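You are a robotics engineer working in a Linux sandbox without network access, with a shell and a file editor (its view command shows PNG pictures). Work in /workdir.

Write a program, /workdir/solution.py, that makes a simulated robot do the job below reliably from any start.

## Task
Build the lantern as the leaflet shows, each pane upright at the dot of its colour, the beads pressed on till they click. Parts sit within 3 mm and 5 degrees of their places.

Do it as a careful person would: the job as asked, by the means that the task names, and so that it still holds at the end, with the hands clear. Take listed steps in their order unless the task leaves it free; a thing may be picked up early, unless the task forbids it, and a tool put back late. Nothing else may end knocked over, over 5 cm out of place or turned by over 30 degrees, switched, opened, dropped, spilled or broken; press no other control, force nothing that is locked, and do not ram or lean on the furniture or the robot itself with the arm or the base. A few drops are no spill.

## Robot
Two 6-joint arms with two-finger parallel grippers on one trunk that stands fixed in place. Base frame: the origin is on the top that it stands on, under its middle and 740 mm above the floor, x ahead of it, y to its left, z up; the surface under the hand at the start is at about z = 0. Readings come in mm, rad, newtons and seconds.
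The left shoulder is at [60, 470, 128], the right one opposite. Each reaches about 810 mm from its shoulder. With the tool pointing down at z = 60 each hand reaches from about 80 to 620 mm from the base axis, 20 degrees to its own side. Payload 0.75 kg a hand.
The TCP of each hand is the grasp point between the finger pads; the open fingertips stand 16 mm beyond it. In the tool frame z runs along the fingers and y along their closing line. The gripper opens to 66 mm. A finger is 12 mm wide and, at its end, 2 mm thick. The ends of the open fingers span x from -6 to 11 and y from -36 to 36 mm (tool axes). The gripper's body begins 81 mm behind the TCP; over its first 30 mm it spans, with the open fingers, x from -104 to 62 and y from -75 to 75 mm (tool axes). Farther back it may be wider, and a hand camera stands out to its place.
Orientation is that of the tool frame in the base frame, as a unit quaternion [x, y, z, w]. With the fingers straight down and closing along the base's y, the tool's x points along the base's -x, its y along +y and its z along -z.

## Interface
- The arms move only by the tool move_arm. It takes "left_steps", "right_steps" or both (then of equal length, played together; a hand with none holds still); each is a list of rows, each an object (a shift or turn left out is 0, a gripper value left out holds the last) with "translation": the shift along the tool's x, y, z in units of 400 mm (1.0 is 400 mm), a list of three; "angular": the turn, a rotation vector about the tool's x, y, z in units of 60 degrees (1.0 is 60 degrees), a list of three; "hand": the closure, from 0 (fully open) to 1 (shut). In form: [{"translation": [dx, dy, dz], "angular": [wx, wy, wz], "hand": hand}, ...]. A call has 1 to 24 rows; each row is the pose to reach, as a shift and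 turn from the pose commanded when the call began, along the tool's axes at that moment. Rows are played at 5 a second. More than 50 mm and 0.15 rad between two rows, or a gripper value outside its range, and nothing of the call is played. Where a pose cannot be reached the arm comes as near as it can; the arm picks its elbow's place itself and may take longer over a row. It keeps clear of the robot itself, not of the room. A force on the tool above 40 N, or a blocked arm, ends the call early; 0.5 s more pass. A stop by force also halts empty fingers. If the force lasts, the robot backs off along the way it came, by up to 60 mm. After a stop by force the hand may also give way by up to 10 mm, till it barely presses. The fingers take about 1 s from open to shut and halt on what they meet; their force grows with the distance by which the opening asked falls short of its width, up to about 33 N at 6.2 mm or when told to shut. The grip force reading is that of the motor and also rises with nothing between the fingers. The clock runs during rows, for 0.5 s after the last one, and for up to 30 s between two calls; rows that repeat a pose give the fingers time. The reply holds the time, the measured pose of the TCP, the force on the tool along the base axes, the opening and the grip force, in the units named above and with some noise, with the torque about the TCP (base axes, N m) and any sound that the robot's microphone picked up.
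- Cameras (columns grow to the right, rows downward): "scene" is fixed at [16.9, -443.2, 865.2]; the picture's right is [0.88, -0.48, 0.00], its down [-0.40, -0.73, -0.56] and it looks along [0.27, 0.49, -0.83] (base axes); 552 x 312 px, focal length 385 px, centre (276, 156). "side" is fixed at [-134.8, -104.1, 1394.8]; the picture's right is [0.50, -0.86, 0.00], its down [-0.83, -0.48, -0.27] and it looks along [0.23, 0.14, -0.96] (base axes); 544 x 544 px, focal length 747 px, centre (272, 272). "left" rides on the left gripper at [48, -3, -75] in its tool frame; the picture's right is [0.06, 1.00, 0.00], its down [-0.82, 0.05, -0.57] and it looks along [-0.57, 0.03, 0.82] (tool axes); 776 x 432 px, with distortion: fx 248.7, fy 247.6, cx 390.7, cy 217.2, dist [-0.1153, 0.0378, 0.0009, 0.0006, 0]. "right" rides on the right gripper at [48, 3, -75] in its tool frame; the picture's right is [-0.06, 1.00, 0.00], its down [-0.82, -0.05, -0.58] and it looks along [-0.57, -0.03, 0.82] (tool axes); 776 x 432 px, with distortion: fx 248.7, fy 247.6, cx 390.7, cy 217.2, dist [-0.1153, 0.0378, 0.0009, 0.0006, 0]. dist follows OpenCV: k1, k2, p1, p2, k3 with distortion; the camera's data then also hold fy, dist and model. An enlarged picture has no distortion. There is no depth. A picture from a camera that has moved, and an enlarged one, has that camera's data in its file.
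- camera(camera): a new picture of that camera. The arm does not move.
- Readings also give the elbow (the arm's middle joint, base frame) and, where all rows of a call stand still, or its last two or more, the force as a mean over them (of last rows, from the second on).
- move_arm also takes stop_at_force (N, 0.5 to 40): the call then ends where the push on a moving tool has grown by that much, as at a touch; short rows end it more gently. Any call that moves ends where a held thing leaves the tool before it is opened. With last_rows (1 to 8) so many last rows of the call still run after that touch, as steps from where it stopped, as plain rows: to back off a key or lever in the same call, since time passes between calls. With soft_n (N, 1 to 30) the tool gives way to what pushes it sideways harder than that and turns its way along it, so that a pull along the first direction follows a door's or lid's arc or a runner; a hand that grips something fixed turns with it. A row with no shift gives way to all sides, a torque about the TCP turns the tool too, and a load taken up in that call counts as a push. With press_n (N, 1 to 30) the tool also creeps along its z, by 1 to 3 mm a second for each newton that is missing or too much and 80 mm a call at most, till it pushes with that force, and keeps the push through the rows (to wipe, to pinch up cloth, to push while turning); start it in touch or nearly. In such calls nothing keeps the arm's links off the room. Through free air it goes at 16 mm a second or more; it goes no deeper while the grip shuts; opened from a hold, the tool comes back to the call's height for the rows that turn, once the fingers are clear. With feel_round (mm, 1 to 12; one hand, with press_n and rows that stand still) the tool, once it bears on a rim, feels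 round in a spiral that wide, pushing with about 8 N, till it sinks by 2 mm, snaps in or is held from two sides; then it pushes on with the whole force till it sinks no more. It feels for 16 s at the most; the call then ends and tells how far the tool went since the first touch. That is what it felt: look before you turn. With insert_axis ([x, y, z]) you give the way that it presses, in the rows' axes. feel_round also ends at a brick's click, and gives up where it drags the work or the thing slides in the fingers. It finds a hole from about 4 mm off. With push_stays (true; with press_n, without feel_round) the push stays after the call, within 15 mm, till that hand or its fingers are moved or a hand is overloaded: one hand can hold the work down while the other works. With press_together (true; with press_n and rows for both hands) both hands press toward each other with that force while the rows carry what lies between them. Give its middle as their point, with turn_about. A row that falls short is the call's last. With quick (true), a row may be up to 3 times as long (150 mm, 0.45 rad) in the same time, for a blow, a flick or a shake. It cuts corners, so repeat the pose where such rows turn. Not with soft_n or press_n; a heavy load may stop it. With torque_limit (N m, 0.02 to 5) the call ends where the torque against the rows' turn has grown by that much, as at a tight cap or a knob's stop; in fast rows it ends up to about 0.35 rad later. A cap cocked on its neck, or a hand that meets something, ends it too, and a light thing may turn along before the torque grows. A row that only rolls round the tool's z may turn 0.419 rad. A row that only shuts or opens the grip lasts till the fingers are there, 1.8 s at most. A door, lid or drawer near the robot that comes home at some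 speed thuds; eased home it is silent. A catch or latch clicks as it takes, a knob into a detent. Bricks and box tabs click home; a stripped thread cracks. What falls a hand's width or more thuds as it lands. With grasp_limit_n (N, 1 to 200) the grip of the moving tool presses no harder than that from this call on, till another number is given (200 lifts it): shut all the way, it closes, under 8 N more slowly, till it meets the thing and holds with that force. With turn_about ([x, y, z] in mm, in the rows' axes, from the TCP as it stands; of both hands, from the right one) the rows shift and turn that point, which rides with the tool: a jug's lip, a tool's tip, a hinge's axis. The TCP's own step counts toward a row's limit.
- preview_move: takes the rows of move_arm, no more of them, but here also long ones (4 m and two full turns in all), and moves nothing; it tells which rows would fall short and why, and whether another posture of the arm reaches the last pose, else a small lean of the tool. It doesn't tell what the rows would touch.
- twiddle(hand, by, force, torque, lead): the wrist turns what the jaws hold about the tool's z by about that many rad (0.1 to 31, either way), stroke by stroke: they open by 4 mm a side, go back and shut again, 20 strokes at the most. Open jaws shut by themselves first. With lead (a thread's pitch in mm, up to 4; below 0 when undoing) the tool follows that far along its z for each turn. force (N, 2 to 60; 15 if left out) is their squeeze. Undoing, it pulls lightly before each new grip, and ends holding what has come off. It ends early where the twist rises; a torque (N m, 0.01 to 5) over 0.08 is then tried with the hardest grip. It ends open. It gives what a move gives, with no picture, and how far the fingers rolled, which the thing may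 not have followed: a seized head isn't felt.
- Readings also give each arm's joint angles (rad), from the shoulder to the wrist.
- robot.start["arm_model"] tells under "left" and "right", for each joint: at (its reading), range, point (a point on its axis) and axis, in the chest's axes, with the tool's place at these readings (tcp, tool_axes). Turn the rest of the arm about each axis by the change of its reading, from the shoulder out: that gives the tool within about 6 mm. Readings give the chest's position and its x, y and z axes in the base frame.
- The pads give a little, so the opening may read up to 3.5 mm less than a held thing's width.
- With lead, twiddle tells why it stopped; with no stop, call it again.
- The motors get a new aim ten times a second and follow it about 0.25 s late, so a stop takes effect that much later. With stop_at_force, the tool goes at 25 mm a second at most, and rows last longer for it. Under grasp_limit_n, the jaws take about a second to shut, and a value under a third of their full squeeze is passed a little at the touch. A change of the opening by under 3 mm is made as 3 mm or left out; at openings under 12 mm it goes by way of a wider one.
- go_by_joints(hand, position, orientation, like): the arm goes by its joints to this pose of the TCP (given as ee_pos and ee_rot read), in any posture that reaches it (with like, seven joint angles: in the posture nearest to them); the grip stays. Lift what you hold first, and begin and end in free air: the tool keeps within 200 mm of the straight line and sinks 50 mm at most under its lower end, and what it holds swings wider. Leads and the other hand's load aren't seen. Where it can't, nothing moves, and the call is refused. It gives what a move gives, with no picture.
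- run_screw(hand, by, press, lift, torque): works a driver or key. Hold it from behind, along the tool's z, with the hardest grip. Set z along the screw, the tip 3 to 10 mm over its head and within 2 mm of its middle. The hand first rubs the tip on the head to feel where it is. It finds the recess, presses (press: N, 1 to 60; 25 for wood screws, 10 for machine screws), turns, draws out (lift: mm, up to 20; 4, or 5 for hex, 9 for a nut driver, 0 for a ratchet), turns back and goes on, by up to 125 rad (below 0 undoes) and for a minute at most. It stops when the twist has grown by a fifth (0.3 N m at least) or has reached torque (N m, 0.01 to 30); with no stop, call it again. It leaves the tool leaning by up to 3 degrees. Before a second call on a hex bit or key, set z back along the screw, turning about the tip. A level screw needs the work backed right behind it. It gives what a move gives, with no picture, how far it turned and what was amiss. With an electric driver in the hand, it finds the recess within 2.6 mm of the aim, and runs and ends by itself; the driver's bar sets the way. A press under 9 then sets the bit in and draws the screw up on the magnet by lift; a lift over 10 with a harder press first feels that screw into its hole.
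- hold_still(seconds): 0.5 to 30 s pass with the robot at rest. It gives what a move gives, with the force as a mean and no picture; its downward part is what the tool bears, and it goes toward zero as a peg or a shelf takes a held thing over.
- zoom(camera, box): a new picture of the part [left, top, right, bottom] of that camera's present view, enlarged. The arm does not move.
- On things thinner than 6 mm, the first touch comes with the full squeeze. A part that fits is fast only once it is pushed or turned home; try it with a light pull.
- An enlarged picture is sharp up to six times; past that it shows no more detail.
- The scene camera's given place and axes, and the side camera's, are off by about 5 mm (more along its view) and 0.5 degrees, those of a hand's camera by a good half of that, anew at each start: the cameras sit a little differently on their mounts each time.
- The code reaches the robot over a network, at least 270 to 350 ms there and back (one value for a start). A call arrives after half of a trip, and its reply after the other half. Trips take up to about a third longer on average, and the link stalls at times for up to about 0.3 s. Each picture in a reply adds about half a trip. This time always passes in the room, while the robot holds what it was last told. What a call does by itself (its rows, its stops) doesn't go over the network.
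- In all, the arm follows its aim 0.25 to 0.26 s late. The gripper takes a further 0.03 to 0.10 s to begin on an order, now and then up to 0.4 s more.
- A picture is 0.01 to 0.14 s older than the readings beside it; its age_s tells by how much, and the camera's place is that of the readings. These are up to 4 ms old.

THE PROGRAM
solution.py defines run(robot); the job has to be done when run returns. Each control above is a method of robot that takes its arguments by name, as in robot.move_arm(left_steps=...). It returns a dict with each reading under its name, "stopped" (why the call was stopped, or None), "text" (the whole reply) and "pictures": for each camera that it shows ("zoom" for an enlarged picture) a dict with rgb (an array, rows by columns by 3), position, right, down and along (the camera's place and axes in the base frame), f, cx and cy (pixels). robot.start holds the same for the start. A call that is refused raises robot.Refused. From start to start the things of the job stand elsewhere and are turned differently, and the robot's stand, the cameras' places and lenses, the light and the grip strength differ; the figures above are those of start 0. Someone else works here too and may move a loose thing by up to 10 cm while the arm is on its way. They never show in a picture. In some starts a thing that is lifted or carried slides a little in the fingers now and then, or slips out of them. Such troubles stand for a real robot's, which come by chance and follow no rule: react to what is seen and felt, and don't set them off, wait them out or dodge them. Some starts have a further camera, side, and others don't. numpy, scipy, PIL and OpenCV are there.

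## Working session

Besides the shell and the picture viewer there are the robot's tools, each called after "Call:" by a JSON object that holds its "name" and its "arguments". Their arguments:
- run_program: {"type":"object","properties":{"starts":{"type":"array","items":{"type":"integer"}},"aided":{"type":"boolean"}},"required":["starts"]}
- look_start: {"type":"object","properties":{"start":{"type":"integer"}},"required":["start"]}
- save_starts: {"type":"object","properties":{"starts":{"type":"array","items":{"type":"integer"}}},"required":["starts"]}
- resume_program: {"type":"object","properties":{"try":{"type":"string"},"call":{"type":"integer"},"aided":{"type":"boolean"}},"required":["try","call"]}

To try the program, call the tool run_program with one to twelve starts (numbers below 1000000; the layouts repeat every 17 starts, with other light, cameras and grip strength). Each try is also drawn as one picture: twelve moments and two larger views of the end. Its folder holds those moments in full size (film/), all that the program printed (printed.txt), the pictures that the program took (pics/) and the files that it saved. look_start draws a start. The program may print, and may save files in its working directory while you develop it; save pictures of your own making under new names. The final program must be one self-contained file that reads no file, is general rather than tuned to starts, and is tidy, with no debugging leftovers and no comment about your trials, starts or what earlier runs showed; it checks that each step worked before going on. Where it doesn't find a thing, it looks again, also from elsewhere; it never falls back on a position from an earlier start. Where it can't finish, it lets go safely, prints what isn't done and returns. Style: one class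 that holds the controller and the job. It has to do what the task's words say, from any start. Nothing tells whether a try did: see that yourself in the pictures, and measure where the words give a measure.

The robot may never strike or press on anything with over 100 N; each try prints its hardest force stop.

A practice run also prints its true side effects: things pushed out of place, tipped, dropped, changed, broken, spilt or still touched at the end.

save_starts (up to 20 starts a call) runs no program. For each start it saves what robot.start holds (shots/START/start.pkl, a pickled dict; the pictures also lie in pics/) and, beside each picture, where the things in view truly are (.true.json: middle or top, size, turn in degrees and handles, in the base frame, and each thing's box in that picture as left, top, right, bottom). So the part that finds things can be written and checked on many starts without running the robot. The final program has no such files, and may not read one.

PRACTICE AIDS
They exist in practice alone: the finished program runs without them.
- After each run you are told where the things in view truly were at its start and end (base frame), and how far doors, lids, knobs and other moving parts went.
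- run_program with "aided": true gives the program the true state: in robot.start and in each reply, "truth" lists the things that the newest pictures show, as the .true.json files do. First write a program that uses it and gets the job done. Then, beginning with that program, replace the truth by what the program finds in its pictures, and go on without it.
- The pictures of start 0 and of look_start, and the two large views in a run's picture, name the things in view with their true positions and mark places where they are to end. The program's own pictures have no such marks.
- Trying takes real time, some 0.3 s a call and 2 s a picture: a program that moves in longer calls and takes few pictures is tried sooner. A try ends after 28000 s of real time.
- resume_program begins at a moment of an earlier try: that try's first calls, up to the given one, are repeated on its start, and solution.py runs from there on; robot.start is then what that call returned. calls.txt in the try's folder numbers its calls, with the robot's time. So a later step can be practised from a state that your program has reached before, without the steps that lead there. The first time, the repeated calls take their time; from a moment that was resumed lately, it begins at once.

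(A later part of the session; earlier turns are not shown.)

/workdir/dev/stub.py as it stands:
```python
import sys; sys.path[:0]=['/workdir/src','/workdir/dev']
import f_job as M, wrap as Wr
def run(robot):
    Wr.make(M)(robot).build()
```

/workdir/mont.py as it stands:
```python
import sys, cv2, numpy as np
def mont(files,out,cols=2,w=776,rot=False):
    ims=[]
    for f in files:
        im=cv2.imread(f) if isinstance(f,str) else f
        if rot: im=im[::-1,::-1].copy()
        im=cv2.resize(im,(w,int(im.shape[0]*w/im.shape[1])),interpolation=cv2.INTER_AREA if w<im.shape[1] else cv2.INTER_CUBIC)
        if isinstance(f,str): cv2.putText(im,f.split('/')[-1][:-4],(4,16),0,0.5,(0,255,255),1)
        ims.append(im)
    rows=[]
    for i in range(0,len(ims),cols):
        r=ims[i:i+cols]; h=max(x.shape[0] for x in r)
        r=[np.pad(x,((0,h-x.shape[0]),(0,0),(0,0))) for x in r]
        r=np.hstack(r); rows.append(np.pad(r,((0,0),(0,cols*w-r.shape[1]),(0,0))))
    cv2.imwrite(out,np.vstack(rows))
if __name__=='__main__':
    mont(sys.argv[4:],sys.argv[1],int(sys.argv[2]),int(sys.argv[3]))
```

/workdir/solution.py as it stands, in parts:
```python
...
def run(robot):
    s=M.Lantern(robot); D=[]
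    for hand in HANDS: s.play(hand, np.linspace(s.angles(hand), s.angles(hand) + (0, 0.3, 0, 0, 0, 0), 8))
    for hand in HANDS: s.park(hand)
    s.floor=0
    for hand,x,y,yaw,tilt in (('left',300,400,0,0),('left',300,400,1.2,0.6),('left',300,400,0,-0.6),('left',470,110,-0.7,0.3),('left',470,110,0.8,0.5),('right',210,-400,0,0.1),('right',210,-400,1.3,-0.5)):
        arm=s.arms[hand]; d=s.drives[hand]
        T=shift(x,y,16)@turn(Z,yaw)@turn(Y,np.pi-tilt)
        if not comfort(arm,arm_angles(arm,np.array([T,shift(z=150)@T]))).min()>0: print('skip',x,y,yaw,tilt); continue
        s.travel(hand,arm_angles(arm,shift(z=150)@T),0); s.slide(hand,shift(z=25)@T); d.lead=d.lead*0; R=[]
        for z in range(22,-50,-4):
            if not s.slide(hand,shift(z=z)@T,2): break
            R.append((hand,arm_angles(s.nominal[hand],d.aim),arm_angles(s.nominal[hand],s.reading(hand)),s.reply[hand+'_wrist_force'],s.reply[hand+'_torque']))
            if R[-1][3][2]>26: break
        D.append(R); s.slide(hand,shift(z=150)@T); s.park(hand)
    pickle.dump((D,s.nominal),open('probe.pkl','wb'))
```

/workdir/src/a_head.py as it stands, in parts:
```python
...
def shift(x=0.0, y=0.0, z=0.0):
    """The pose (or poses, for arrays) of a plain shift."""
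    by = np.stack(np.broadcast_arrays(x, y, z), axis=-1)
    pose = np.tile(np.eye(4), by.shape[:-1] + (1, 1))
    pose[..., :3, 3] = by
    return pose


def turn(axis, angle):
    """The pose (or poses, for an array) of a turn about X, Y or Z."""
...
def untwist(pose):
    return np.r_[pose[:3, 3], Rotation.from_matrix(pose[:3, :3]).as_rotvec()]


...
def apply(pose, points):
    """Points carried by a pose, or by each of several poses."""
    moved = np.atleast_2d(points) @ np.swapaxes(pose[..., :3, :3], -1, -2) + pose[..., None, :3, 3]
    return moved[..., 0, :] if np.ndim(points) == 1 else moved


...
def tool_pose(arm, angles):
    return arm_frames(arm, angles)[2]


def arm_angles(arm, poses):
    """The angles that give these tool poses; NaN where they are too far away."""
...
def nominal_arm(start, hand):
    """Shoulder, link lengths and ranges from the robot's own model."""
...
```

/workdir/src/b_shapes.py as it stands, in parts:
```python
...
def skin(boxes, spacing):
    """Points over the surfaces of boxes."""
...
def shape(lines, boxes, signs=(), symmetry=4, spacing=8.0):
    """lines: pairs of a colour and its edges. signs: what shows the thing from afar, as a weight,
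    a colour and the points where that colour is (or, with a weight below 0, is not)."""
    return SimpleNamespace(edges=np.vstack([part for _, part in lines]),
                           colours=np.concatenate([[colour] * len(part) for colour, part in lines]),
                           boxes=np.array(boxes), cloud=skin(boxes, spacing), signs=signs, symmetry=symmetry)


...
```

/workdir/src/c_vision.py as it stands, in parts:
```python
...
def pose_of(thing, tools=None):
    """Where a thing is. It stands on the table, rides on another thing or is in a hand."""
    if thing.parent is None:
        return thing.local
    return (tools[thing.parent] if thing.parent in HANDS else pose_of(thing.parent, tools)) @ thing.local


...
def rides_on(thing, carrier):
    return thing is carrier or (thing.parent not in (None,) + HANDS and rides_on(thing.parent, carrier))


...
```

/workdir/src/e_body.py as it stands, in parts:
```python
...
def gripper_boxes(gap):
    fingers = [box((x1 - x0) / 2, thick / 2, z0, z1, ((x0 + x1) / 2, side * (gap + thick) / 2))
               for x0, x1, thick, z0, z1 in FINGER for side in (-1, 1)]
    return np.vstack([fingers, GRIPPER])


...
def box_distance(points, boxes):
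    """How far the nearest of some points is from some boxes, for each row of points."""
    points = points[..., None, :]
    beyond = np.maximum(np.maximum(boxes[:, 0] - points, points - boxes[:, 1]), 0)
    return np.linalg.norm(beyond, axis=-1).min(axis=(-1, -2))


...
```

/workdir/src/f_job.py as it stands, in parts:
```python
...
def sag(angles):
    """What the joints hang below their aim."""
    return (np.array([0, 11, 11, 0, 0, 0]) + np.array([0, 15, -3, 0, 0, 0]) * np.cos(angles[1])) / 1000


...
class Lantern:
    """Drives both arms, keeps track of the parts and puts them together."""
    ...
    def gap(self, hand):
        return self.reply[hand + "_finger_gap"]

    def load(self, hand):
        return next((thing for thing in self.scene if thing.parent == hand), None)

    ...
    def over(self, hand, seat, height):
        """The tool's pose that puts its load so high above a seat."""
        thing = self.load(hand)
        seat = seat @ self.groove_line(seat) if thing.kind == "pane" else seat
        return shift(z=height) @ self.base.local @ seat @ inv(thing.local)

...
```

View /workdir/runs/024_start1/film.png

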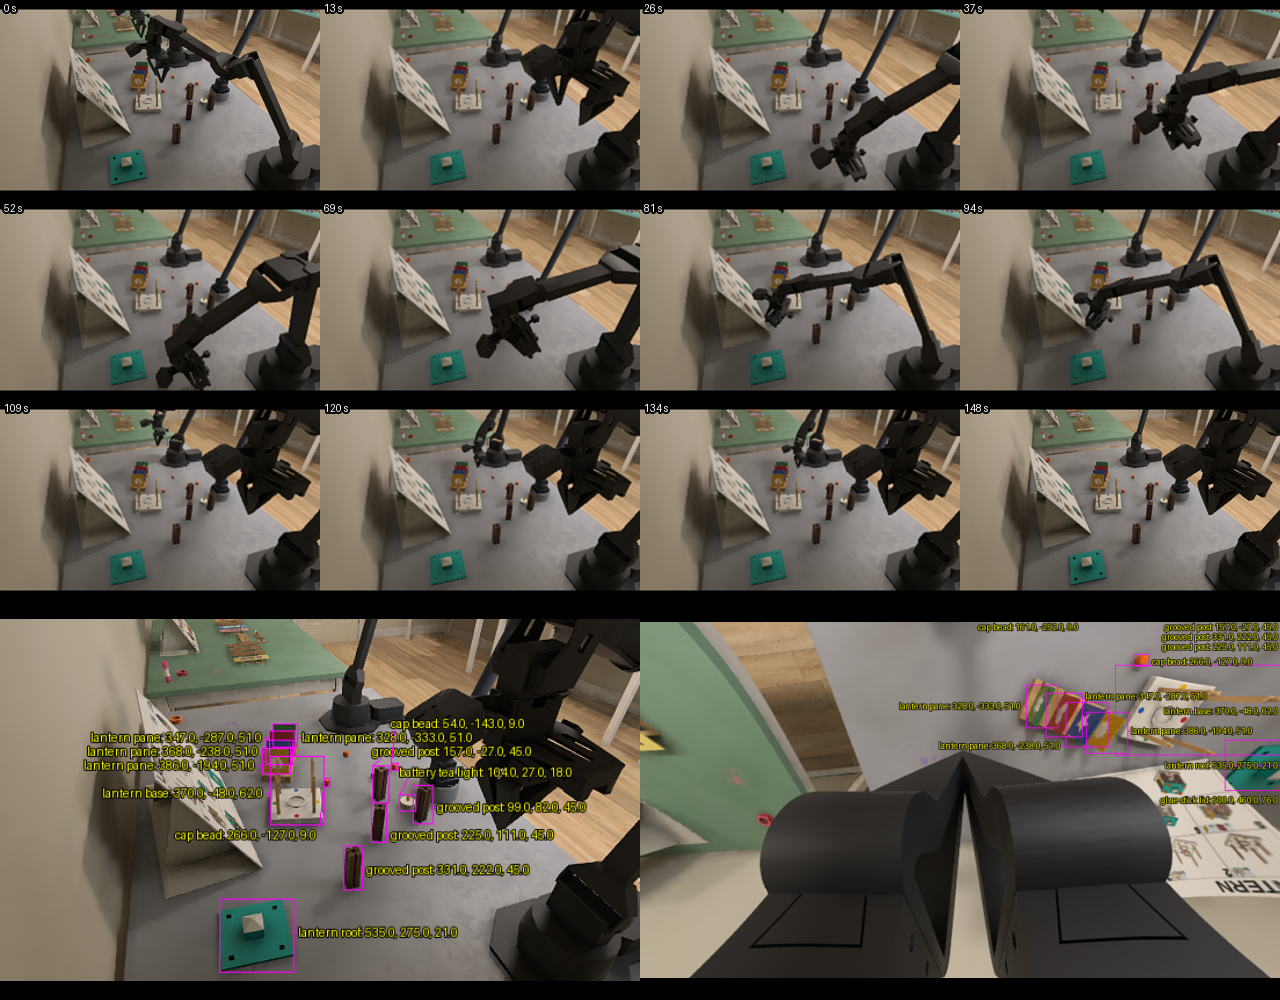

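```bash
cd /workdir && tail -n 5 runs/024_start1/calls.txt; ls runs/024_start1; python3 - <<'E'
import sys; sys.path[:0]=['src','dev']
import pickle,numpy as np
from f_job import *
st=pickle.load(open('shots/1/start.pkl','rb'))
a=nominal_arm(st,'right'); print(a.low,a.high,a.links,a.root[:3,3])
for z in(0,150): print(arm_angles(a,shift(210,-400,16+z)@turn(Y,np.pi-0.1)))
print(arm_angles(a,shift(290,-470,350)@turn(Y,np.pi)))
E
```

```text
67 136.7 s move_arm
68 138.2 s move_arm
69 143.9 s move_arm
70 145.1 s move_arm
71 147.6 s move_arm
calls.txt
film
film.png
pics
printed.txt
solution.py
[-3.05421875  0.15328921 -2.91107312 -3.0546643  -1.8335361  -3.05349668] [3.05444125 3.19015921 0.16070688 3.0539957  2.1981739  3.05516332] [305.92366695 299.94762876 199.74148292] [  60.2 -469.9  127.9]
[ 0.49379722  1.78326952 -2.56916549 -0.07368211  0.69811805  0.54819649]
[ 0.49379722  2.0871829  -2.18465533 -0.04816184  1.38541436  0.50059378]
[-4.35160982e-04  1.71974825e+00 -1.31068108e+00  2.90421245e-20
  1.97986350e+00 -4.35160982e-04]
```

```bash
cd /workdir && python3 - <<'E'
s=open('solution.py').read()
s=s.replace("(('left',300,400,0,0),('left',300,400,1.2,0.6),('left',300,400,0,-0.6),('left',470,110,-0.7,0.3),('left',470,110,0.8,0.5),('right',210,-400,0,0.1),('right',210,-400,1.3,-0.5))",
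"(('left',320,400,0,0),('left',320,400,1.2,0.4),('left',320,400,0,-0.6),('left',450,150,-0.7,0.3),('left',450,150,0.6,0.35),('right',470,-480,0,0.4),('right',470,-480,1.3,-0.5))")
s=s.replace("D.append(R); s.slide","D.append(R); pickle.dump((D,s.nominal),open('probe.pkl','wb')); s.slide")
open('solution.py','w').write(s)
E
```

```text
(no output)
```

Call:
{"name": "run_program", "arguments": {"starts": [1]}}

```text
start 1: the program ran to its end; ended at 172 s after 77 calls; force stops 0; side effects: none; picture: runs/025_start1/film.png
truly, at the start (base frame, mm): lantern base middle [370.0, -48.0, 62.0], turned 165.0 degrees; battery tea light middle [104.0, 27.0, 18.0], turned 174.0 degrees; grooved post middle [157.0, -27.0, 45.0], turned 104.0 degrees; grooved post middle [331.0, 222.0, 45.0], turned 179.0 degrees; grooved post middle [99.0, 82.0, 45.0], turned 111.0 degrees; grooved post middle [225.0, 111.0, 45.0], turned -28.0 degrees; lantern pane middle [368.0, -238.0, 51.0], turned -23.0 degrees; lantern pane middle [328.0, -333.0, 51.0], turned -23.0 degrees; lantern pane middle [386.0, -194.0, 51.0], turned -23.0 degrees; lantern pane middle [347.0, -287.0, 51.0], turned -23.0 degrees; lantern roof middle [535.0, 275.0, 21.0], turned 175.0 degrees; cap bead middle [54.0, -143.0, 9.0], turned 136.0 degrees; cap bead middle [129.0, -117.0, 9.0], turned -74.0 degrees; cap bead middle [266.0, -127.0, 9.0], turned 50.0 degrees; cap bead middle [161.0, -252.0, 9.0], turned 68.0 degrees; slotted block middle [358.0, -262.0, 11.0], turned -113.0 degrees
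truly, at the end (base frame, mm): lantern base middle [370.0, -48.0, 62.0], turned 165.0 degrees; battery tea light middle [104.0, 27.0, 18.0], turned 174.0 degrees; grooved post middle [157.0, -27.0, 45.0], turned 104.0 degrees; grooved post middle [331.0, 222.0, 45.0], turned 179.0 degrees; grooved post middle [99.0, 82.0, 45.0], turned 111.0 degrees; grooved post middle [225.0, 111.0, 45.0], turned -28.0 degrees; lantern pane middle [368.0, -238.0, 51.0], turned -23.0 degrees; lantern pane middle [328.0, -333.0, 51.0], turned -23.0 degrees; lantern pane middle [386.0, -194.0, 51.0], turned -23.0 degrees; lantern pane middle [347.0, -287.0, 51.0], turned -23.0 degrees; lantern roof middle [535.0, 275.0, 21.0], turned 175.0 degrees; cap bead middle [54.0, -143.0, 9.0], turned 136.0 degrees; cap bead middle [129.0, -117.0, 9.0], turned -74.0 degrees; cap bead middle [266.0, -127.0, 9.0], turned 50.0 degrees; cap bead middle [161.0, -252.0, 9.0], turned 68.0 degrees; slotted block middle [358.0, -262.0, 11.0], turned -113.0 degrees
skip 320 400 1.2 0.4
skip 450 150 0.6 0.35
```

```bash
cd /workdir && cp dev/stub.py solution.py && cat > /tmp/p4.py <<'E'
import sys; sys.path[:0]=['src','dev']
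import pickle,numpy as np,re
np.set_printoptions(precision=2,suppress=True,linewidth=200)
from f_job import *
D,nom=pickle.load(open('runs/025_start1/probe.pkl','rb'))
def jac(arm,q):
    T=tool_pose(arm,q); J=[]
    for e in np.eye(6):
        U=tool_pose(arm,q+1e-5*e); J.append(np.r_[(U-T)[:3,3]/1000,untwist(U@inv(T))[3:]]/1e-5)
    return np.array(J).T
for d in D:
    print(d[0][0],d[0][2])
    for h,c,r,f,t in [d[1],d[-4],d[-1]]:
        print('  dq',((c-r-sag(r))*1000).round(1),'tau',-jac(nom[h],r).T@np.r_[f,t],'F',f,'tip',apply(tool_pose(nom[h],r),(0,0,16)).round(1))
E
python3 /tmp/p4.py
```

```text
left [-0.27  1.44 -2.14 -0.    0.86 -0.27]
  dq [  0.3 -11.2  -4.2  -2.1   4.9   4.6] tau [-0.15 -1.15 -1.28  0.01  0.05  0.07] F [1.1, 0.0, 4.5] tip [320.4 398.5  17.8]
  dq [  0.4 -12.   -8.1  -2.    0.2   4.5] tau [ 0.21 -1.18 -1.64  0.09  0.28 -0.01] F [2.0, -1.3, 4.1] tip [321.1 398.3   2.9]
  dq [ -0.5 -36.1 -18.   -0.  -31.6   2.2] tau [ 0.12 -8.73 -4.31  0.04 -2.12 -0.02] F [-7.2, 1.6, 37.9] tip [321.7 398.   -0.5]
left [-0.19  1.07 -1.76 -0.1   1.47 -0.14]
  dq [ -4.7 -10.7 -10.   -1.6   1.1   1.8] tau [-0.22 -1.2  -0.67 -0.12 -0.53  0.07] F [0.8, 0.6, 4.7] tip [313.  399.7  20.9]
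  dq [ -2.6 -16.3  -9.6   0.    0.1   3. ] tau [-0.29 -1.98 -1.71 -0.04 -0.34 -0.04] F [3.2, 0.4, 6.5] tip [313.2 398.5  -1.5]
  dq [ -2.7 -43.2 -15.3  -0.7 -32.6   6.5] tau [-0.1  -7.89 -2.93  0.23 -3.94  0.06] F [0.7, 0.5, 31.2] tip [313.3 398.5  -2. ]
left [-0.69  0.94 -1.44 -0.01  0.77  0.02]
  dq [ -1.1 -14.9  -2.4   1.2  -1.1   0.8] tau [-0.11 -1.88 -0.98 -0.02 -0.    0.03] F [-0.4, 0.5, 4.1] tip [451.7 145.6  20. ]
  dq [ -1.1 -22.   -8.9   3.1 -12.2  -0.5] tau [ 0.1  -4.91 -3.34  0.09  0.46  0.03] F [1.1, -1.2, 10.3] tip [452.3 144.7   5. ]
  dq [ -1.2 -45.9 -11.2   2.6 -31.9   1. ] tau [ -0.09 -11.9   -3.74  -0.05  -1.57  -0.03] F [-8.9, 7.7, 28.2] tip [452.4 144.8   4.8]
right [-0.03  1.23 -1.93  0.02  0.47 -0.05]
  dq [ -2.6 -10.8  -7.1  -1.6  -5.3  -2.9] tau [-0.02 -1.68 -1.26 -0.09  0.2  -0.07] F [0.2, 0.2, 4.5] tip [ 476.  -480.4   19.6]
  dq [ -3.8 -12.8  -9.4   4.1  -7.5  -8.9] tau [-0.59 -1.73 -1.81 -0.17  0.51 -0.05] F [2.0, 1.5, 4.1] tip [ 476.7 -480.4    4.9]
  dq [ -3.6 -40.5  -7.5   4.7 -23.5  -9.5] tau [ -0.03 -10.27  -2.58  -0.06  -0.95  -0.04] F [-14.5, 0.5, 30.8] tip [ 476.5 -480.4    2.6]
right [ 0.19  0.92 -1.46 -0.46  1.29 -0.92]
  dq [  5.1 -15.9  -8.   -7.7  -2.1   5.8] tau [ 0.11 -0.96 -0.92  0.31  0.04  0.08] F [1.8, -0.3, 2.4] tip [ 468.7 -486.5   22.2]
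  dq [  1.  -27.  -12.3  -3.7 -16.    4.6] tau [-0.67 -4.85 -2.    0.55 -1.2   0.1 ] F [-1.5, 1.7, 13.1] tip [ 469.6 -485.9    0.7]
  dq [ -5.2 -50.5 -12.6   5.1 -39.    4. ] tau [ -1.33 -11.32  -3.97   1.14  -3.34   0.06] F [-6.0, 3.9, 31.2] tip [ 469.5 -485.9    0.4]
```

```bash
cd /workdir && cat dev/replay.py dev/fake.py dev/plan.py; cat > /tmp/p5.py <<'E'
import sys,glob; sys.path[:0]=['src','dev']
import pickle,numpy as np,re
np.set_printoptions(precision=1,suppress=True,linewidth=200)
from f_job import *
for f in sorted(glob.glob('runs/021_start[02579]/ck_*_lined.pkl')+glob.glob('runs/021_start1/ck_*_lined.pkl')):
    s=Lantern.__new__(Lantern); vars(s).update(pickle.load(open(f,'rb'))); hand,seat=s.lined; t=s.load(hand)
    if t.kind in('post','roof','bead'): continue
    cloud=np.vstack([apply(pose_of(x),skin(x.shape.boxes,2)) for x in s.scene if rides_on(x,s.base)]); bx=gripper_boxes(s.gap(hand))
    out=[]
    for h in(0,2,4,6,8,12):
        T=s.over(hand,seat,h); p=apply(inv(T),cloud); p=p[np.linalg.norm(p,axis=1)<200]; d=[box_distance(p,b[None]) for b in bx]; out.append(f'{min(d):.1f}/{np.argmin(d)}')
    print(f[9:23],t.colour or t.kind,*out,'TCP',inv(t.local)[:3,3],'tilt %.0f'%np.degrees(np.arccos(-t.local[2,2])))
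E
python3 /tmp/p5.py
```

```text
import sys,pickle,glob,time; sys.path[:0]=['/workdir/src','/workdir/dev','/workdir']
import f_job as M
from f_job import *
from mont import mont
from wrap import where
np.set_printoptions(precision=2,suppress=True,linewidth=200)
W=lambda P:where(M,P)
def state(path):
    L=Lantern.__new__(Lantern); vars(L).update(pickle.load(open(sorted(glob.glob('/workdir/runs/'+path))[-1],'rb'))); return L
def bgr(v,k=120): return np.clip((v.rgb/v.balance if hasattr(v,'rgb') else v.image)*k,0,255).astype(np.uint8)[...,::-1].copy()
def draw(v,things,scene=None,k=120):
    im=bgr(v,k)
    for t in things:
        l=outline(v,t,scene or things,300)
        for (x,y),o in zip(l.pixels,l.outer): cv2.circle(im,(int(x),int(y)),1 if o else 0,(0,255,0) if o else (255,0,255),-1)
    return im
"""A kinematic stand-in for the robot, for dry runs without pictures."""
import sys,pickle; sys.path[:0]=['/workdir/src','/workdir/dev','/workdir']
from f_job import *
class Fake:
    class Refused(Exception): pass
    def __init__(s,S):
        s.start=pickle.load(open(f'/workdir/shots/{S}/start.pkl','rb')); s.r={k:v for k,v in s.start.items() if k!='pictures'}; s.T={}; s.rows=0; s.calls=0
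        for h in HANDS: s.T[h]=shift(*s.r[h+'_ee_pos']); s.T[h][:3,:3]=Rotation.from_quat(s.r[h+'_ee_rot']).as_matrix()
    def out(s):
        s.calls+=1
        for h in HANDS: s.r[h+'_ee_pos']=s.T[h][:3,3].tolist(); s.r[h+'_ee_rot']=Rotation.from_matrix(s.T[h][:3,:3]).as_quat().tolist()
        return dict(s.r)
    def move_arm(s,**k):
        for h in HANDS:
            last=np.eye(4)
            for row in k.get(h+'_steps',[]):
                P=twist(np.r_[np.array(row['translation'])*400,np.array(row['angular'])*np.pi/3]); d=untwist(inv(last)@P); last=P; s.rows+=1
                if np.linalg.norm(d[:3])>50 or np.linalg.norm(d[3:])>.15: raise s.Refused(f'step {d}')
                if 'hand' in row: s.r[h+'_finger_gap']=66*(1-row['hand'])
            s.T[h]=s.T[h]@last
        return s.out()
    def go_by_joints(s,hand,position,orientation,like):
        s.T[hand]=shift(*position); s.T[hand][:3,:3]=Rotation.from_quat(orientation).as_matrix(); return s.out()
    def zoom(s,camera,box):
        p=dict(s.start['pictures'][camera])
        if camera in HANDS:
            T0=shift(*s.start[camera+'_ee_pos']); T0[:3,:3]=Rotation.from_quat(s.start[camera+'_ee_rot']).as_matrix()
            C=s.T[camera]@inv(T0)@camera_pose(p); p.update(right=C[:3,0],down=C[:3,1],along=C[:3,2],position=C[:3,3])
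        return dict(pictures=dict(zoom=p))
"""Dry run of the planner on the true layouts."""
import sys,time,re; sys.path.insert(0,'/workdir/dev')
from fake import *
np.set_printoptions(precision=2,suppress=True,linewidth=200)
KIND={'battery tea light':'light','cap bead':'bead','grooved post':'post','lantern base':'base','lantern roof':'roof','slotted block':'block'}
LEAF={0:(564,2,-85),1:(610,-69,-84),2:(617,172,-84),4:(595,-42,-101),6:(632,131,-89),7:(648,-92,-93),8:(646,85,-91),9:(565,35,-89),11:(635,9,-92),12:(550,58,-90),13:(678,22,-90)}
def layout(S,L):
    txt=open('/workdir/truth_all.txt').read().split('--- ')[S+1]
    for m in re.finditer(r'   ([a-z ]+) \[(.*?)\] \[.*?\] (\S+)',txt):
        if m[1] in KIND: x,y,z=eval(m[2]); L.scene.append(new_thing(KIND[m[1]],SHAPES[KIND[m[1]]](),shift(x,y)@turn(Z,float(m[3])*DEG)))
    get=lambda k:[t for t in L.scene if t.kind==k]
    L.base=get('base')[0]; L.dots=dict(yellow=0,blue=1,green=2,red=3)
    for c,x in zip(('green','red','blue','yellow'),SLOTS[::-1]):
        p=new_thing('pane',pane_shape(c),shift(x,0,6)@turn(Z,QUARTER),get('block')[0]); p.colour=c; L.scene.append(p)
    if S in LEAF: x,y,a=LEAF[S]; L.scene.append(new_thing('leaflet',leaflet_shape(),shift(x,y)@turn(Z,a*DEG)@shift(y=-97)))
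    L.floor=0.; L.table=np.float32([pose_of(t)[:2,3] for t in L.scene]+[a.root[:2,3] for a in L.arms.values()])
tilt=lambda g:round(np.degrees(np.arccos(-g[2,2])))
if __name__=='__main__':
  for S in map(int,sys.argv[1:]):
    L=Lantern(Fake(S)); layout(S,L); t0=time.time(); out=[]
    for kind,colour,seat in L.seats():
        things=[t for t in L.scene if t.kind==kind and t.colour==colour and not t.seated]; s=kind[:2]+':'
        try:
            thing,hand,grip=L.choose(things,seat)
            for _ in range(4):
                way=L.way_on(hand,thing,grip[None],np.zeros(1),seat); s+=f'{hand[0].upper()}{tilt(grip)}'
                if way.spot is None: s+=f'({way.cost:.0f})'; break
                if way.taking is not None: hand,grip=OTHER[hand],way.taking; s+='~'
                else: thing.local=way.spot; s+='_'; thing,hand,grip=L.choose([thing],seat)
        except RuntimeError as e: s+='FAIL'; thing=things[0]
        thing.parent,thing.local,thing.seated=L.base,seat,True; out.append(s)
    print(S,' '.join(out),f'{time.time()-t0:.0f}s',flush=True)
start0/ck_0083 light 3.5/0 5.5/0 6.1/6 6.1/6 6.2/6 6.4/6 TCP [ 1.9 -3.3 25. ] tilt 3
start0/ck_0097 light 3.5/1 5.5/1 7.5/1 9.5/1 10.2/6 10.4/6 TCP [-0.2 -1.2 24.6] tilt 3
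start1/ck_0079 light 0.0/0 1.9/0 3.9/0 5.9/0 7.9/0 10.5/7 TCP [ 0.8  0.5 20.8] tilt 2
start2/ck_0124 light 0.0/8 0.0/8 0.0/8 0.0/8 0.0/8 1.4/8 TCP [ 0.8 -2.8 27.2] tilt 21
start2/ck_0164 light 0.0/8 0.0/8 0.1/8 2.0/8 4.0/8 4.9/6 TCP [-0.3 -1.  27.7] tilt 17
start2/ck_0202 light 0.0/8 0.0/8 0.0/8 0.0/8 0.0/8 0.0/8 TCP [ 1.3 -4.9 25.9] tilt 29
start2/ck_0225 light 0.0/8 0.0/8 0.0/8 0.0/8 0.0/8 0.0/8 TCP [ 1.8 -4.3 26. ] tilt 29
start2/ck_0241 light 0.0/8 0.0/8 0.0/8 0.0/8 0.0/8 0.0/8 TCP [ 2.  -4.3 25.9] tilt 29
start5/ck_0086 light 1.3/1 3.3/1 5.3/1 7.3/1 9.3/1 11.1/7 TCP [-0.4  0.3 22.7] tilt 2
start5/ck_0260 green 4.5/6 6.2/4 7.1/4 8.3/4 9.8/4 12.4/4 TCP [-2.   0.1 85.1] tilt 20
start5/ck_0298 blue 5.7/4 6.8/4 8.2/4 9.9/4 11.6/4 13.5/4 TCP [ 3.7 -0.  83.8] tilt 9
start5/ck_0365 red 0.0/4 0.0/4 0.0/4 0.0/4 0.0/4 0.0/4 TCP [-4.2  0.8 81. ] tilt 40
start5/ck_0388 red 0.0/4 0.0/4 0.0/4 0.0/4 0.0/4 0.0/4 TCP [-4.3  0.9 81.1] tilt 40
start5/ck_0415 red 0.0/4 0.0/4 0.0/4 0.0/4 0.0/4 0.0/4 TCP [-4.1  0.6 80.8] tilt 40
start5/ck_0441 red 0.0/4 0.0/4 0.0/4 0.0/4 0.0/4 0.0/4 TCP [-4.2  0.9 81.1] tilt 40
start5/ck_0468 red 0.0/4 0.0/4 0.0/4 0.0/4 0.0/4 0.0/4 TCP [-4.1  1.  81.1] tilt 41
start5/ck_0491 red 0.0/4 0.0/4 0.0/4 0.0/4 0.0/4 0.0/4 TCP [-4.3  0.8 80.7] tilt 42
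start5/ck_0513 red 0.0/4 0.0/4 0.0/4 0.0/4 0.0/4 0.0/4 TCP [-4.4  0.9 80.8] tilt 42
start7/ck_0079 light 0.0/8 0.0/8 0.0/8 0.0/8 0.0/11 2.0/8 TCP [-1.6 -0.5 25.4] tilt 21
start7/ck_0297 green 0.6/7 1.7/4 2.4/4 3.2/4 4.7/4 7.9/4 TCP [-5.3  0.8 81.1] tilt 20
start7/ck_0335 blue 0.0/4 0.0/4 0.0/4 0.0/4 0.0/4 1.2/5 TCP [-5.9  1.4 85. ] tilt 40
start7/ck_0369 red 10.5/5 11.5/5 12.7/5 14.1/5 15.7/5 17.8/2 TCP [-0.6 -1.7 85.9] tilt 10
start7/ck_0403 yellow 5.6/5 7.3/5 9.1/5 10.8/4 11.1/4 11.8/4 TCP [-5.7  0.6 85.9] tilt 10
start9/ck_0084 light 0.8/1 2.8/1 4.8/1 6.8/1 8.8/1 10.1/6 TCP [-0.7  1.1 21.7] tilt 2
start9/ck_0291 green 7.1/5 7.5/5 8.2/4 9.3/4 10.6/4 13.8/4 TCP [ 1.9  1.  81.4] tilt 10
start9/ck_0324 blue 6.7/5 7.0/5 7.7/5 8.9/5 10.2/5 13.5/5 TCP [ 2.2 -0.  81.3] tilt 10
start9/ck_0339 blue 6.8/5 7.2/5 8.0/5 9.2/5 10.6/5 13.9/5 TCP [ 2.1  0.2 81.7] tilt 11
start9/ck_0370 red 9.1/4 10.0/4 11.2/4 12.7/4 14.2/4 16.4/2 TCP [ 2.5  0.3 81.5] tilt 0
start9/ck_0405 yellow 9.7/5 10.6/5 11.7/5 13.1/5 14.6/5 17.1/3 TCP [ 1.8  1.7 81.4] tilt 0
```

```bash
cd /workdir/runs/021_start9 && ls v*measure_bead* | tr '\n' ' ' | cut -c1-900; python3 - <<'E'
import glob,subprocess
f=sorted(glob.glob('v*measure_bead*'))
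print(len(f))
subprocess.run(['python3','/workdir/mont.py','/workdir/m1.png','2','760']+f[24:30])
E
```

```text
v111_measure_bead.jpg v112_measure_bead.jpg v113_measure_bead.jpg v114_measure_bead.jpg v115_measure_bead.jpg v116_measure_bead.jpg v117_measure_bead.jpg v118_measure_bead.jpg v119_measure_bead.jpg v120_measure_bead.jpg v121_measure_bead.jpg v122_measure_bead.jpg v123_measure_bead.jpg v124_measure_bead.jpg v125_measure_bead.jpg v126_measure_bead.jpg v127_measure_bead.jpg v128_measure_bead.jpg v129_measure_bead.jpg v130_measure_bead.jpg v131_measure_bead.jpg v132_measure_bead.jpg v133_measure_bead.jpg v134_measure_bead.jpg v135_measure_bead.jpg v136_measure_bead.jpg v137_measure_bead.jpg v138_measure_bead.jpg v139_measure_bead.jpg v140_measure_bead.jpg v141_measure_bead.jpg v142_measure_bead.jpg v143_measure_bead.jpg v144_measure_bead.jpg v145_measure_bead.jpg v146_measure_bead.jpg v147_measure_bead.jpg v148_measure_bead.jpg v149_measure_bead.jpg v150_measure_bead.jpg v151_measure_bead.jp
118
```

```bash
cd /workdir/runs/021_start9 && python3 /workdir/mont.py /workdir/m1.png 2 760 v13[2-7]_measure_bead.jpg
```

```text
(no output)
```

View /workdir/m1.png

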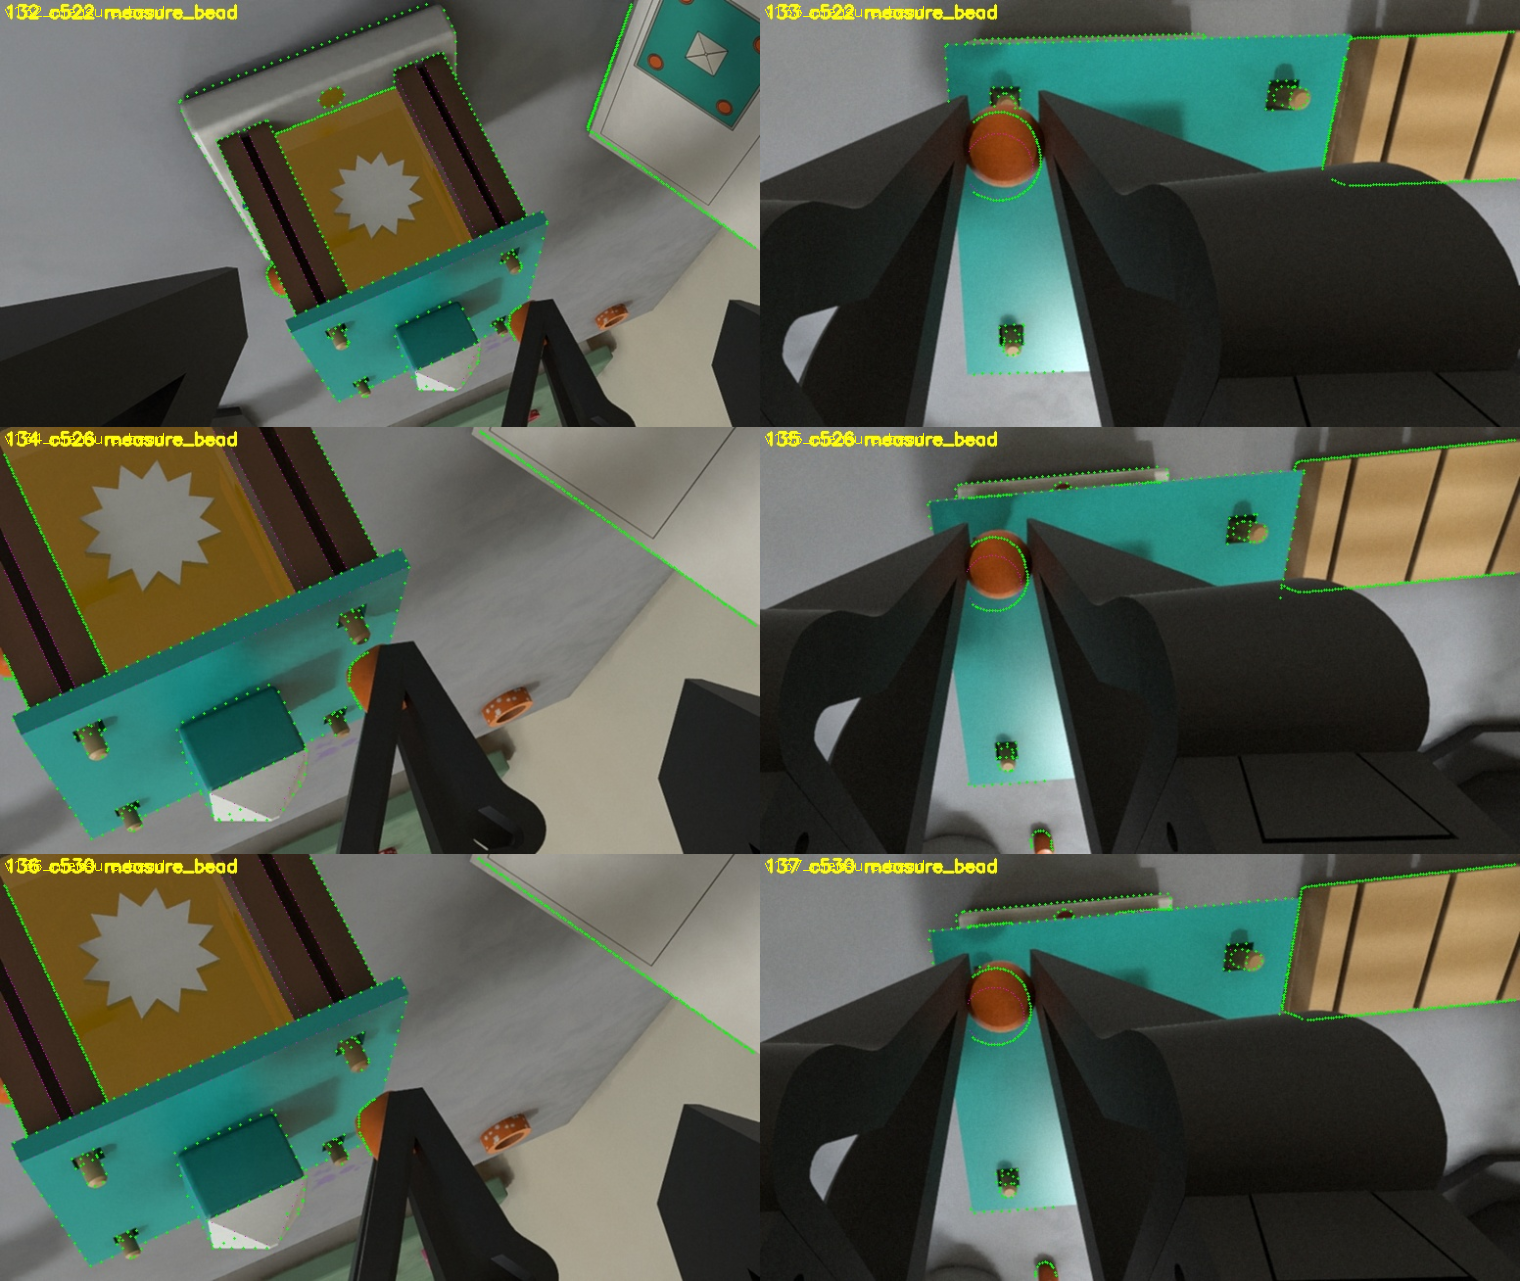

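```bash
cd /workdir && dev/lg 021_start9 . 135 | grep -v CHECKPOINT | awk '$1>=476 && $1<=634' | sed -E 's/ (pa|po|ba)[0-9]+\/[0-9]+//g; s/\[[^]]*$//' | cut -c1-130
```

```text
476 measure False part (0 0 0|0 0 0) base (0 0 0|0 0 0) ro50/292 be57/94 [1.2, -0.9, 0, 0.1]
477 insert False
486 measure True part (0.4 -1.3 -1.6|0.7 -3.1 -0.1) base (0 0.9 0|0 0 0) ro66/443 be5
490 measure True part (0 0 0|0 0 0) base (-0.1 0.1 0|0 0 0) ro55/222 be50/88 [1.0, -2.1, 0, 0.1]
491 at (-2.4 1.3 8.0|0 0.8 -0.2) F [-0.2, 1.2, 14.6] gap 16.5
494 measure True part (-0.2 0 -0.1|0 -0.1 0) base (0 0.1 0|0 0 0) ro57/228 be39/88 [0.6, -2.5, 0, 0.1]
495 at (1.3 -0.5 8.3|-0.6 0.3 0.2) F [-1.0, 2.3, 14.7] gap 16.5
498 measure True part (-0.1 0 0|0 0 0) base (0 0 0|0 0 0) ro62/235 be36/86 [0.4, -2.7, 0, 0.1]
499 at (-0.8 -0.1 8.0|0.2 -0.1 0.1) F [-1.0, 1.7, 13.7] gap 16.5
502 measure True part (-0.1 0 0|0 0 0) base (-0.1 0 0|0 0 0) ro58/230 be30/83 [0.2, -2.7, 0, 0.1]
503 at (-0.1 -0.4 8.1|0.1 -0.1 -0.1) F [0.1, 1.8, 14.3] gap 16.5
506 measure True part (-0.1 0 0|0 0 0) base (0.1 0 0|0 0 0) ro65/229 be30/85 [0.4, -2.7, 0, 0.1]
507 at (-1.2 0.9 7.6|-0.3 0 -0.2) F [0, 0.2, 12.8] gap 16.5
510 measure True part (0 0 0|0 0 0) base (0 0.1 0|0 0 0.1) ro60/232 be32/84 [0.2, -2.5, 0, 0.1]
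511 at (-2.1 -2.4 5.0|0 0.2 0.3) F [0.6, 2.9, 5.6] gap 16.5
513 insert False
522 measure True part (-0.7 0.2 -2.8|0 1.2 -1.6) base (2.1 -1.9 0|0 0 -1.7) ro82/496 be49/95
526 measure True part (-0.1 0 0.1|0 0 0) base (0 0 0|0 0 0) ro76/263 be43/78 [1.1, -0.6, 0, 0.8]
527 at (-0.8 -0.5 9.1|-0.6 0.8 0.3) F [-0.9, 1.6, 14.4] gap 16.5
530 measure True part (0.1 0 -0.1|0 0 0) base (0 0.1 0|0 0 -0.1) ro72/266 be40/79 [1.4, -0.4, 0, 0.8]
531 at (-1.0 -2.6 6.8|-0.8 0 -0.3) F [0.6, 2.4, 9.8] gap 16.5
534 measure True part (0 0 0|0 0 0) base (0.2 -0.1 0|0 0 -0.5) ro67/262 be44/77 
535 at (-1.0 1.9 9.3|0.2 -0.1 -0.2) F [0.1, 2.8, 16.3] gap 16.5
538 measure True part (0 0 -0.1|0 0 0) base (0.1 -0.1 0|0 0 -0.2) ro69/262 be37/79 
539 at (-0.1 1.4 9.2|0 0.4 0) F [1.2, 3.2, 15.2] gap 16.5
542 measure True part (0 0 0|0 0 0) base (0.1 0 0|0 0 -0.1) ro73/264 be41/79 [-0.6, -0.5, -0.2, 0.8]
543 at (-0.5 1.0 9.0|-0.1 0 0.2) F [0.5, 2.6, 15.2] gap 16.5
546 measure True part (0.1 0 -0.1|0 0 0) base (0 0 0|0 0 0) ro73/263 be35/78 [-0.4, -0.5, -0.2, 0.8]
547 at (-2.1 -2.5 6.3|-0.4 -0.2 0) F [1.7, 5.1, 9.8] gap 16.5
549 insert False
558 measure True part (2.7 1.6 2.5|1.4 -4.7 -1.4) base (2.0 -3.0 0|0 0 -2.1) ro68/507
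562 measure True part (0 0 0.1|0 0 0) base (0 0.2 0|0 0 0.1) ro55/386 be46/91 [-0.1, 2.4, -0.2, 0.9]
563 at (1.0 0 8.6|0.8 -0.5 0.1) F [9.4, 10.6, 9.7] gap 16.5
566 measure True part (0 0 0.1|0 0 0) base (0 0.2 0|0 0 0.1) ro56/378 be40/91 [-0.1, 3.1, -0.2, 0.9]
567 at (-0.9 -0.3 7.9|0.1 0.1 0) F [9.0, 10.3, 10.6] gap 16.5
570 measure False part (0 0 0|0 0 0) base (0 0 0|0 0 0) ro52/375 be41/93 [-0.1, 3.1, -0.2, 0.9]
571 insert False
580 measure False part (0 0 0|0 0 0) base (0 0 0|0 0 0) ro68/431 be6/128 
580 measure True part (0.4 -0.2 1.1|3.9 -13.9 -1.0) base (0 -0.4 0|0 0 -0.2) ro69/428
584 measure True part (0.2 0 0.2|0 0 0) base (0.1 0 0|0 0 0.1) ro70/313 be34/79 [0.5, 3.5, -0.2, 0.8]
585 at (0.2 2.0 8.4|0.1 0.9 -0.3) F [2.6, -1.1, 12.5] gap 16.5
588 measure True part (0.1 0 0|0 0 0) base (0.1 0.1 0|0 0 0) ro72/333 be38/81 [1.0, 3.9, -0.2, 0.8]
589 at (-1.1 -1.1 7.1|0 -0.1 0) F [3.0, 0.8, 11.1] gap 16.5
592 measure True part (0.1 0 0.1|0 0 0) base (0 0 0|0 0 0) ro69/322 be43/81 [1.1, 4.0, -0.2, 0.8]
593 at (0.5 1.2 8.2|0.4 0.2 -0.2) F [1.6, -0.4, 12.2] gap 16.5
596 measure True part (0 0 0|0 0 0) base (0 0 0|0 0 0) ro71/342 be35/82 [1.2, 4.1, -0.2, 0.8]
597 at (-1.0 0 8.3|-0.1 0 0.1) F [2.3, 0.5, 11.7] gap 16.5
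600 measure True part (0 0 0|0 0 0) base (0.1 0 0|0 0 0) ro70/332 be40/82 [1.2, 4.1, -0.2, 0.8]
601 at (0 0.2 8.4|0.1 -0.1 0.2) F [1.9, 0.4, 13.0] gap 16.5
604 measure True part (0 0 0.3|0 0 0) base (0 -0.3 0|0 0 0) ro64/321 be37/81 [1.7, 3.8, -0.2, 0.8]
605 at (-1.9 -1.8 6.1|-0.4 -0.4 0.4) F [-1.6, -2.2, 9.5] gap 16.5
607 insert False
616 measure True part (0.2 0.1 -0.4|-1.7 -2.8 0.8) base (-0.1 -0.4 0|0 0 -0.1) ro72/429 po93/
620 measure True part (-0.1 0 0.2|0 0 0) base (0 0.1 0|0 0 0.1) ro56/257 be48/90 [0.3, 2.2, -0.2, 0.1]
621 at (0.4 -0.4 7.0|0.6 0.4 0.2) F [8.0, 5.7, 12.9] gap 16.5
624 measure True part (-0.2 0 0.1|0 0 0) base (0 0.1 0|0 0 0.1) ro55/258 be52/90 [0.3, 2.3, -0.2, 0.1]
625 at (0.1 0.9 7.3|0.2 0 -0.1) F [7.6, 6.6, 12.3] gap 16.5
628 measure True part (-0.1 0 0.1|0 0 0) base (0 0 0|0 0 0) ro56/258 be51/87 [0.3, 2.3, -0.2, 0.1]
629 at (-0.3 -0.9 1.4|-0.6 -0.4 0) F [-1.3, 0.2, 4.8] gap 16.5
631 measure True part (-0.1 0 0.1|0 0 0) base (0 0 0|0 0 0) ro55/254 be54/86 [0.3, 2.2, -0.2, 0.1]
632 press 4 [-0.36 -0.63 0.38] [3.5, 3.0, 8.7] 16.5
633 press 7 [-0.68 -0.61 -0.41] [6.0, 5.6, 11.4] 16.5
634 NOTE move_arm None ['heard: snap']
634 press 10 [-0.52 -0.48 -1.12] [6.7, 4.2, 13.9] 16.5
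```

```bash
cd /workdir && dev/lg 021_start9 . 235 | grep -v CHECKPOINT | awk '$1>=446 && $1<=476' | sed -E 's/ (pa|po)[0-9]+\/[0-9]+//g' | cut -c1-130; cd runs/021_start9;  python3 /workdir/mont.py /workdir/m1.png 2 760 v11[1-6]_measure_bead.jpg
```

```text
447 measure True part (0 0 -0.1|0.1 0 -0.1) base (0 0.1 0|0 0 0) ba65/78 ro77/401 [1.0, 0.3, 0, 0.3]
448 at (-1.6 -0.3 4.6|0 0 -0.1) F [9.7, -21.1, 3.3] gap 33.1
450 measure True part (0 0 0|0 0 0) base (0 0.1 0|0 0 0) ba62/103 ro74/380 [1.0, 0.3, 0, 0.2]
451 at (-0.7 -0.3 1.1|-0.1 -0.1 0) F [8.2, -18.6, 2.5] gap 33.0
454 locate roof True gain 0.60 ro80/197 (-0.6 0 109.5|-0.1 0 0)
454 insert True
454 choose bead right at (41.4 -185.2 0|0 0 0) tilt 10
458 locate bead True gain 0.61 be75/68 (39.6 -185.4 0|0 0 0)
462 close_on gap 16.5 force 32.0 (-1.6 0 20.1|-0.2 169.8 -0.5)
472 measure True part (0.3 -1.1 -1.1|1.4 -3.7 0.6) base (-2.1 -0.5 0|0 0 0.1) ba41/283 ro68/447 be46/86 [1.2, -0.9, 0, 0.1]
476 measure False part (0 0 0|0 0 0) base (0 0 0|0 0 0) ba31/95 ro50/292 be57/94 [1.2, -0.9, 0, 0.1]
```

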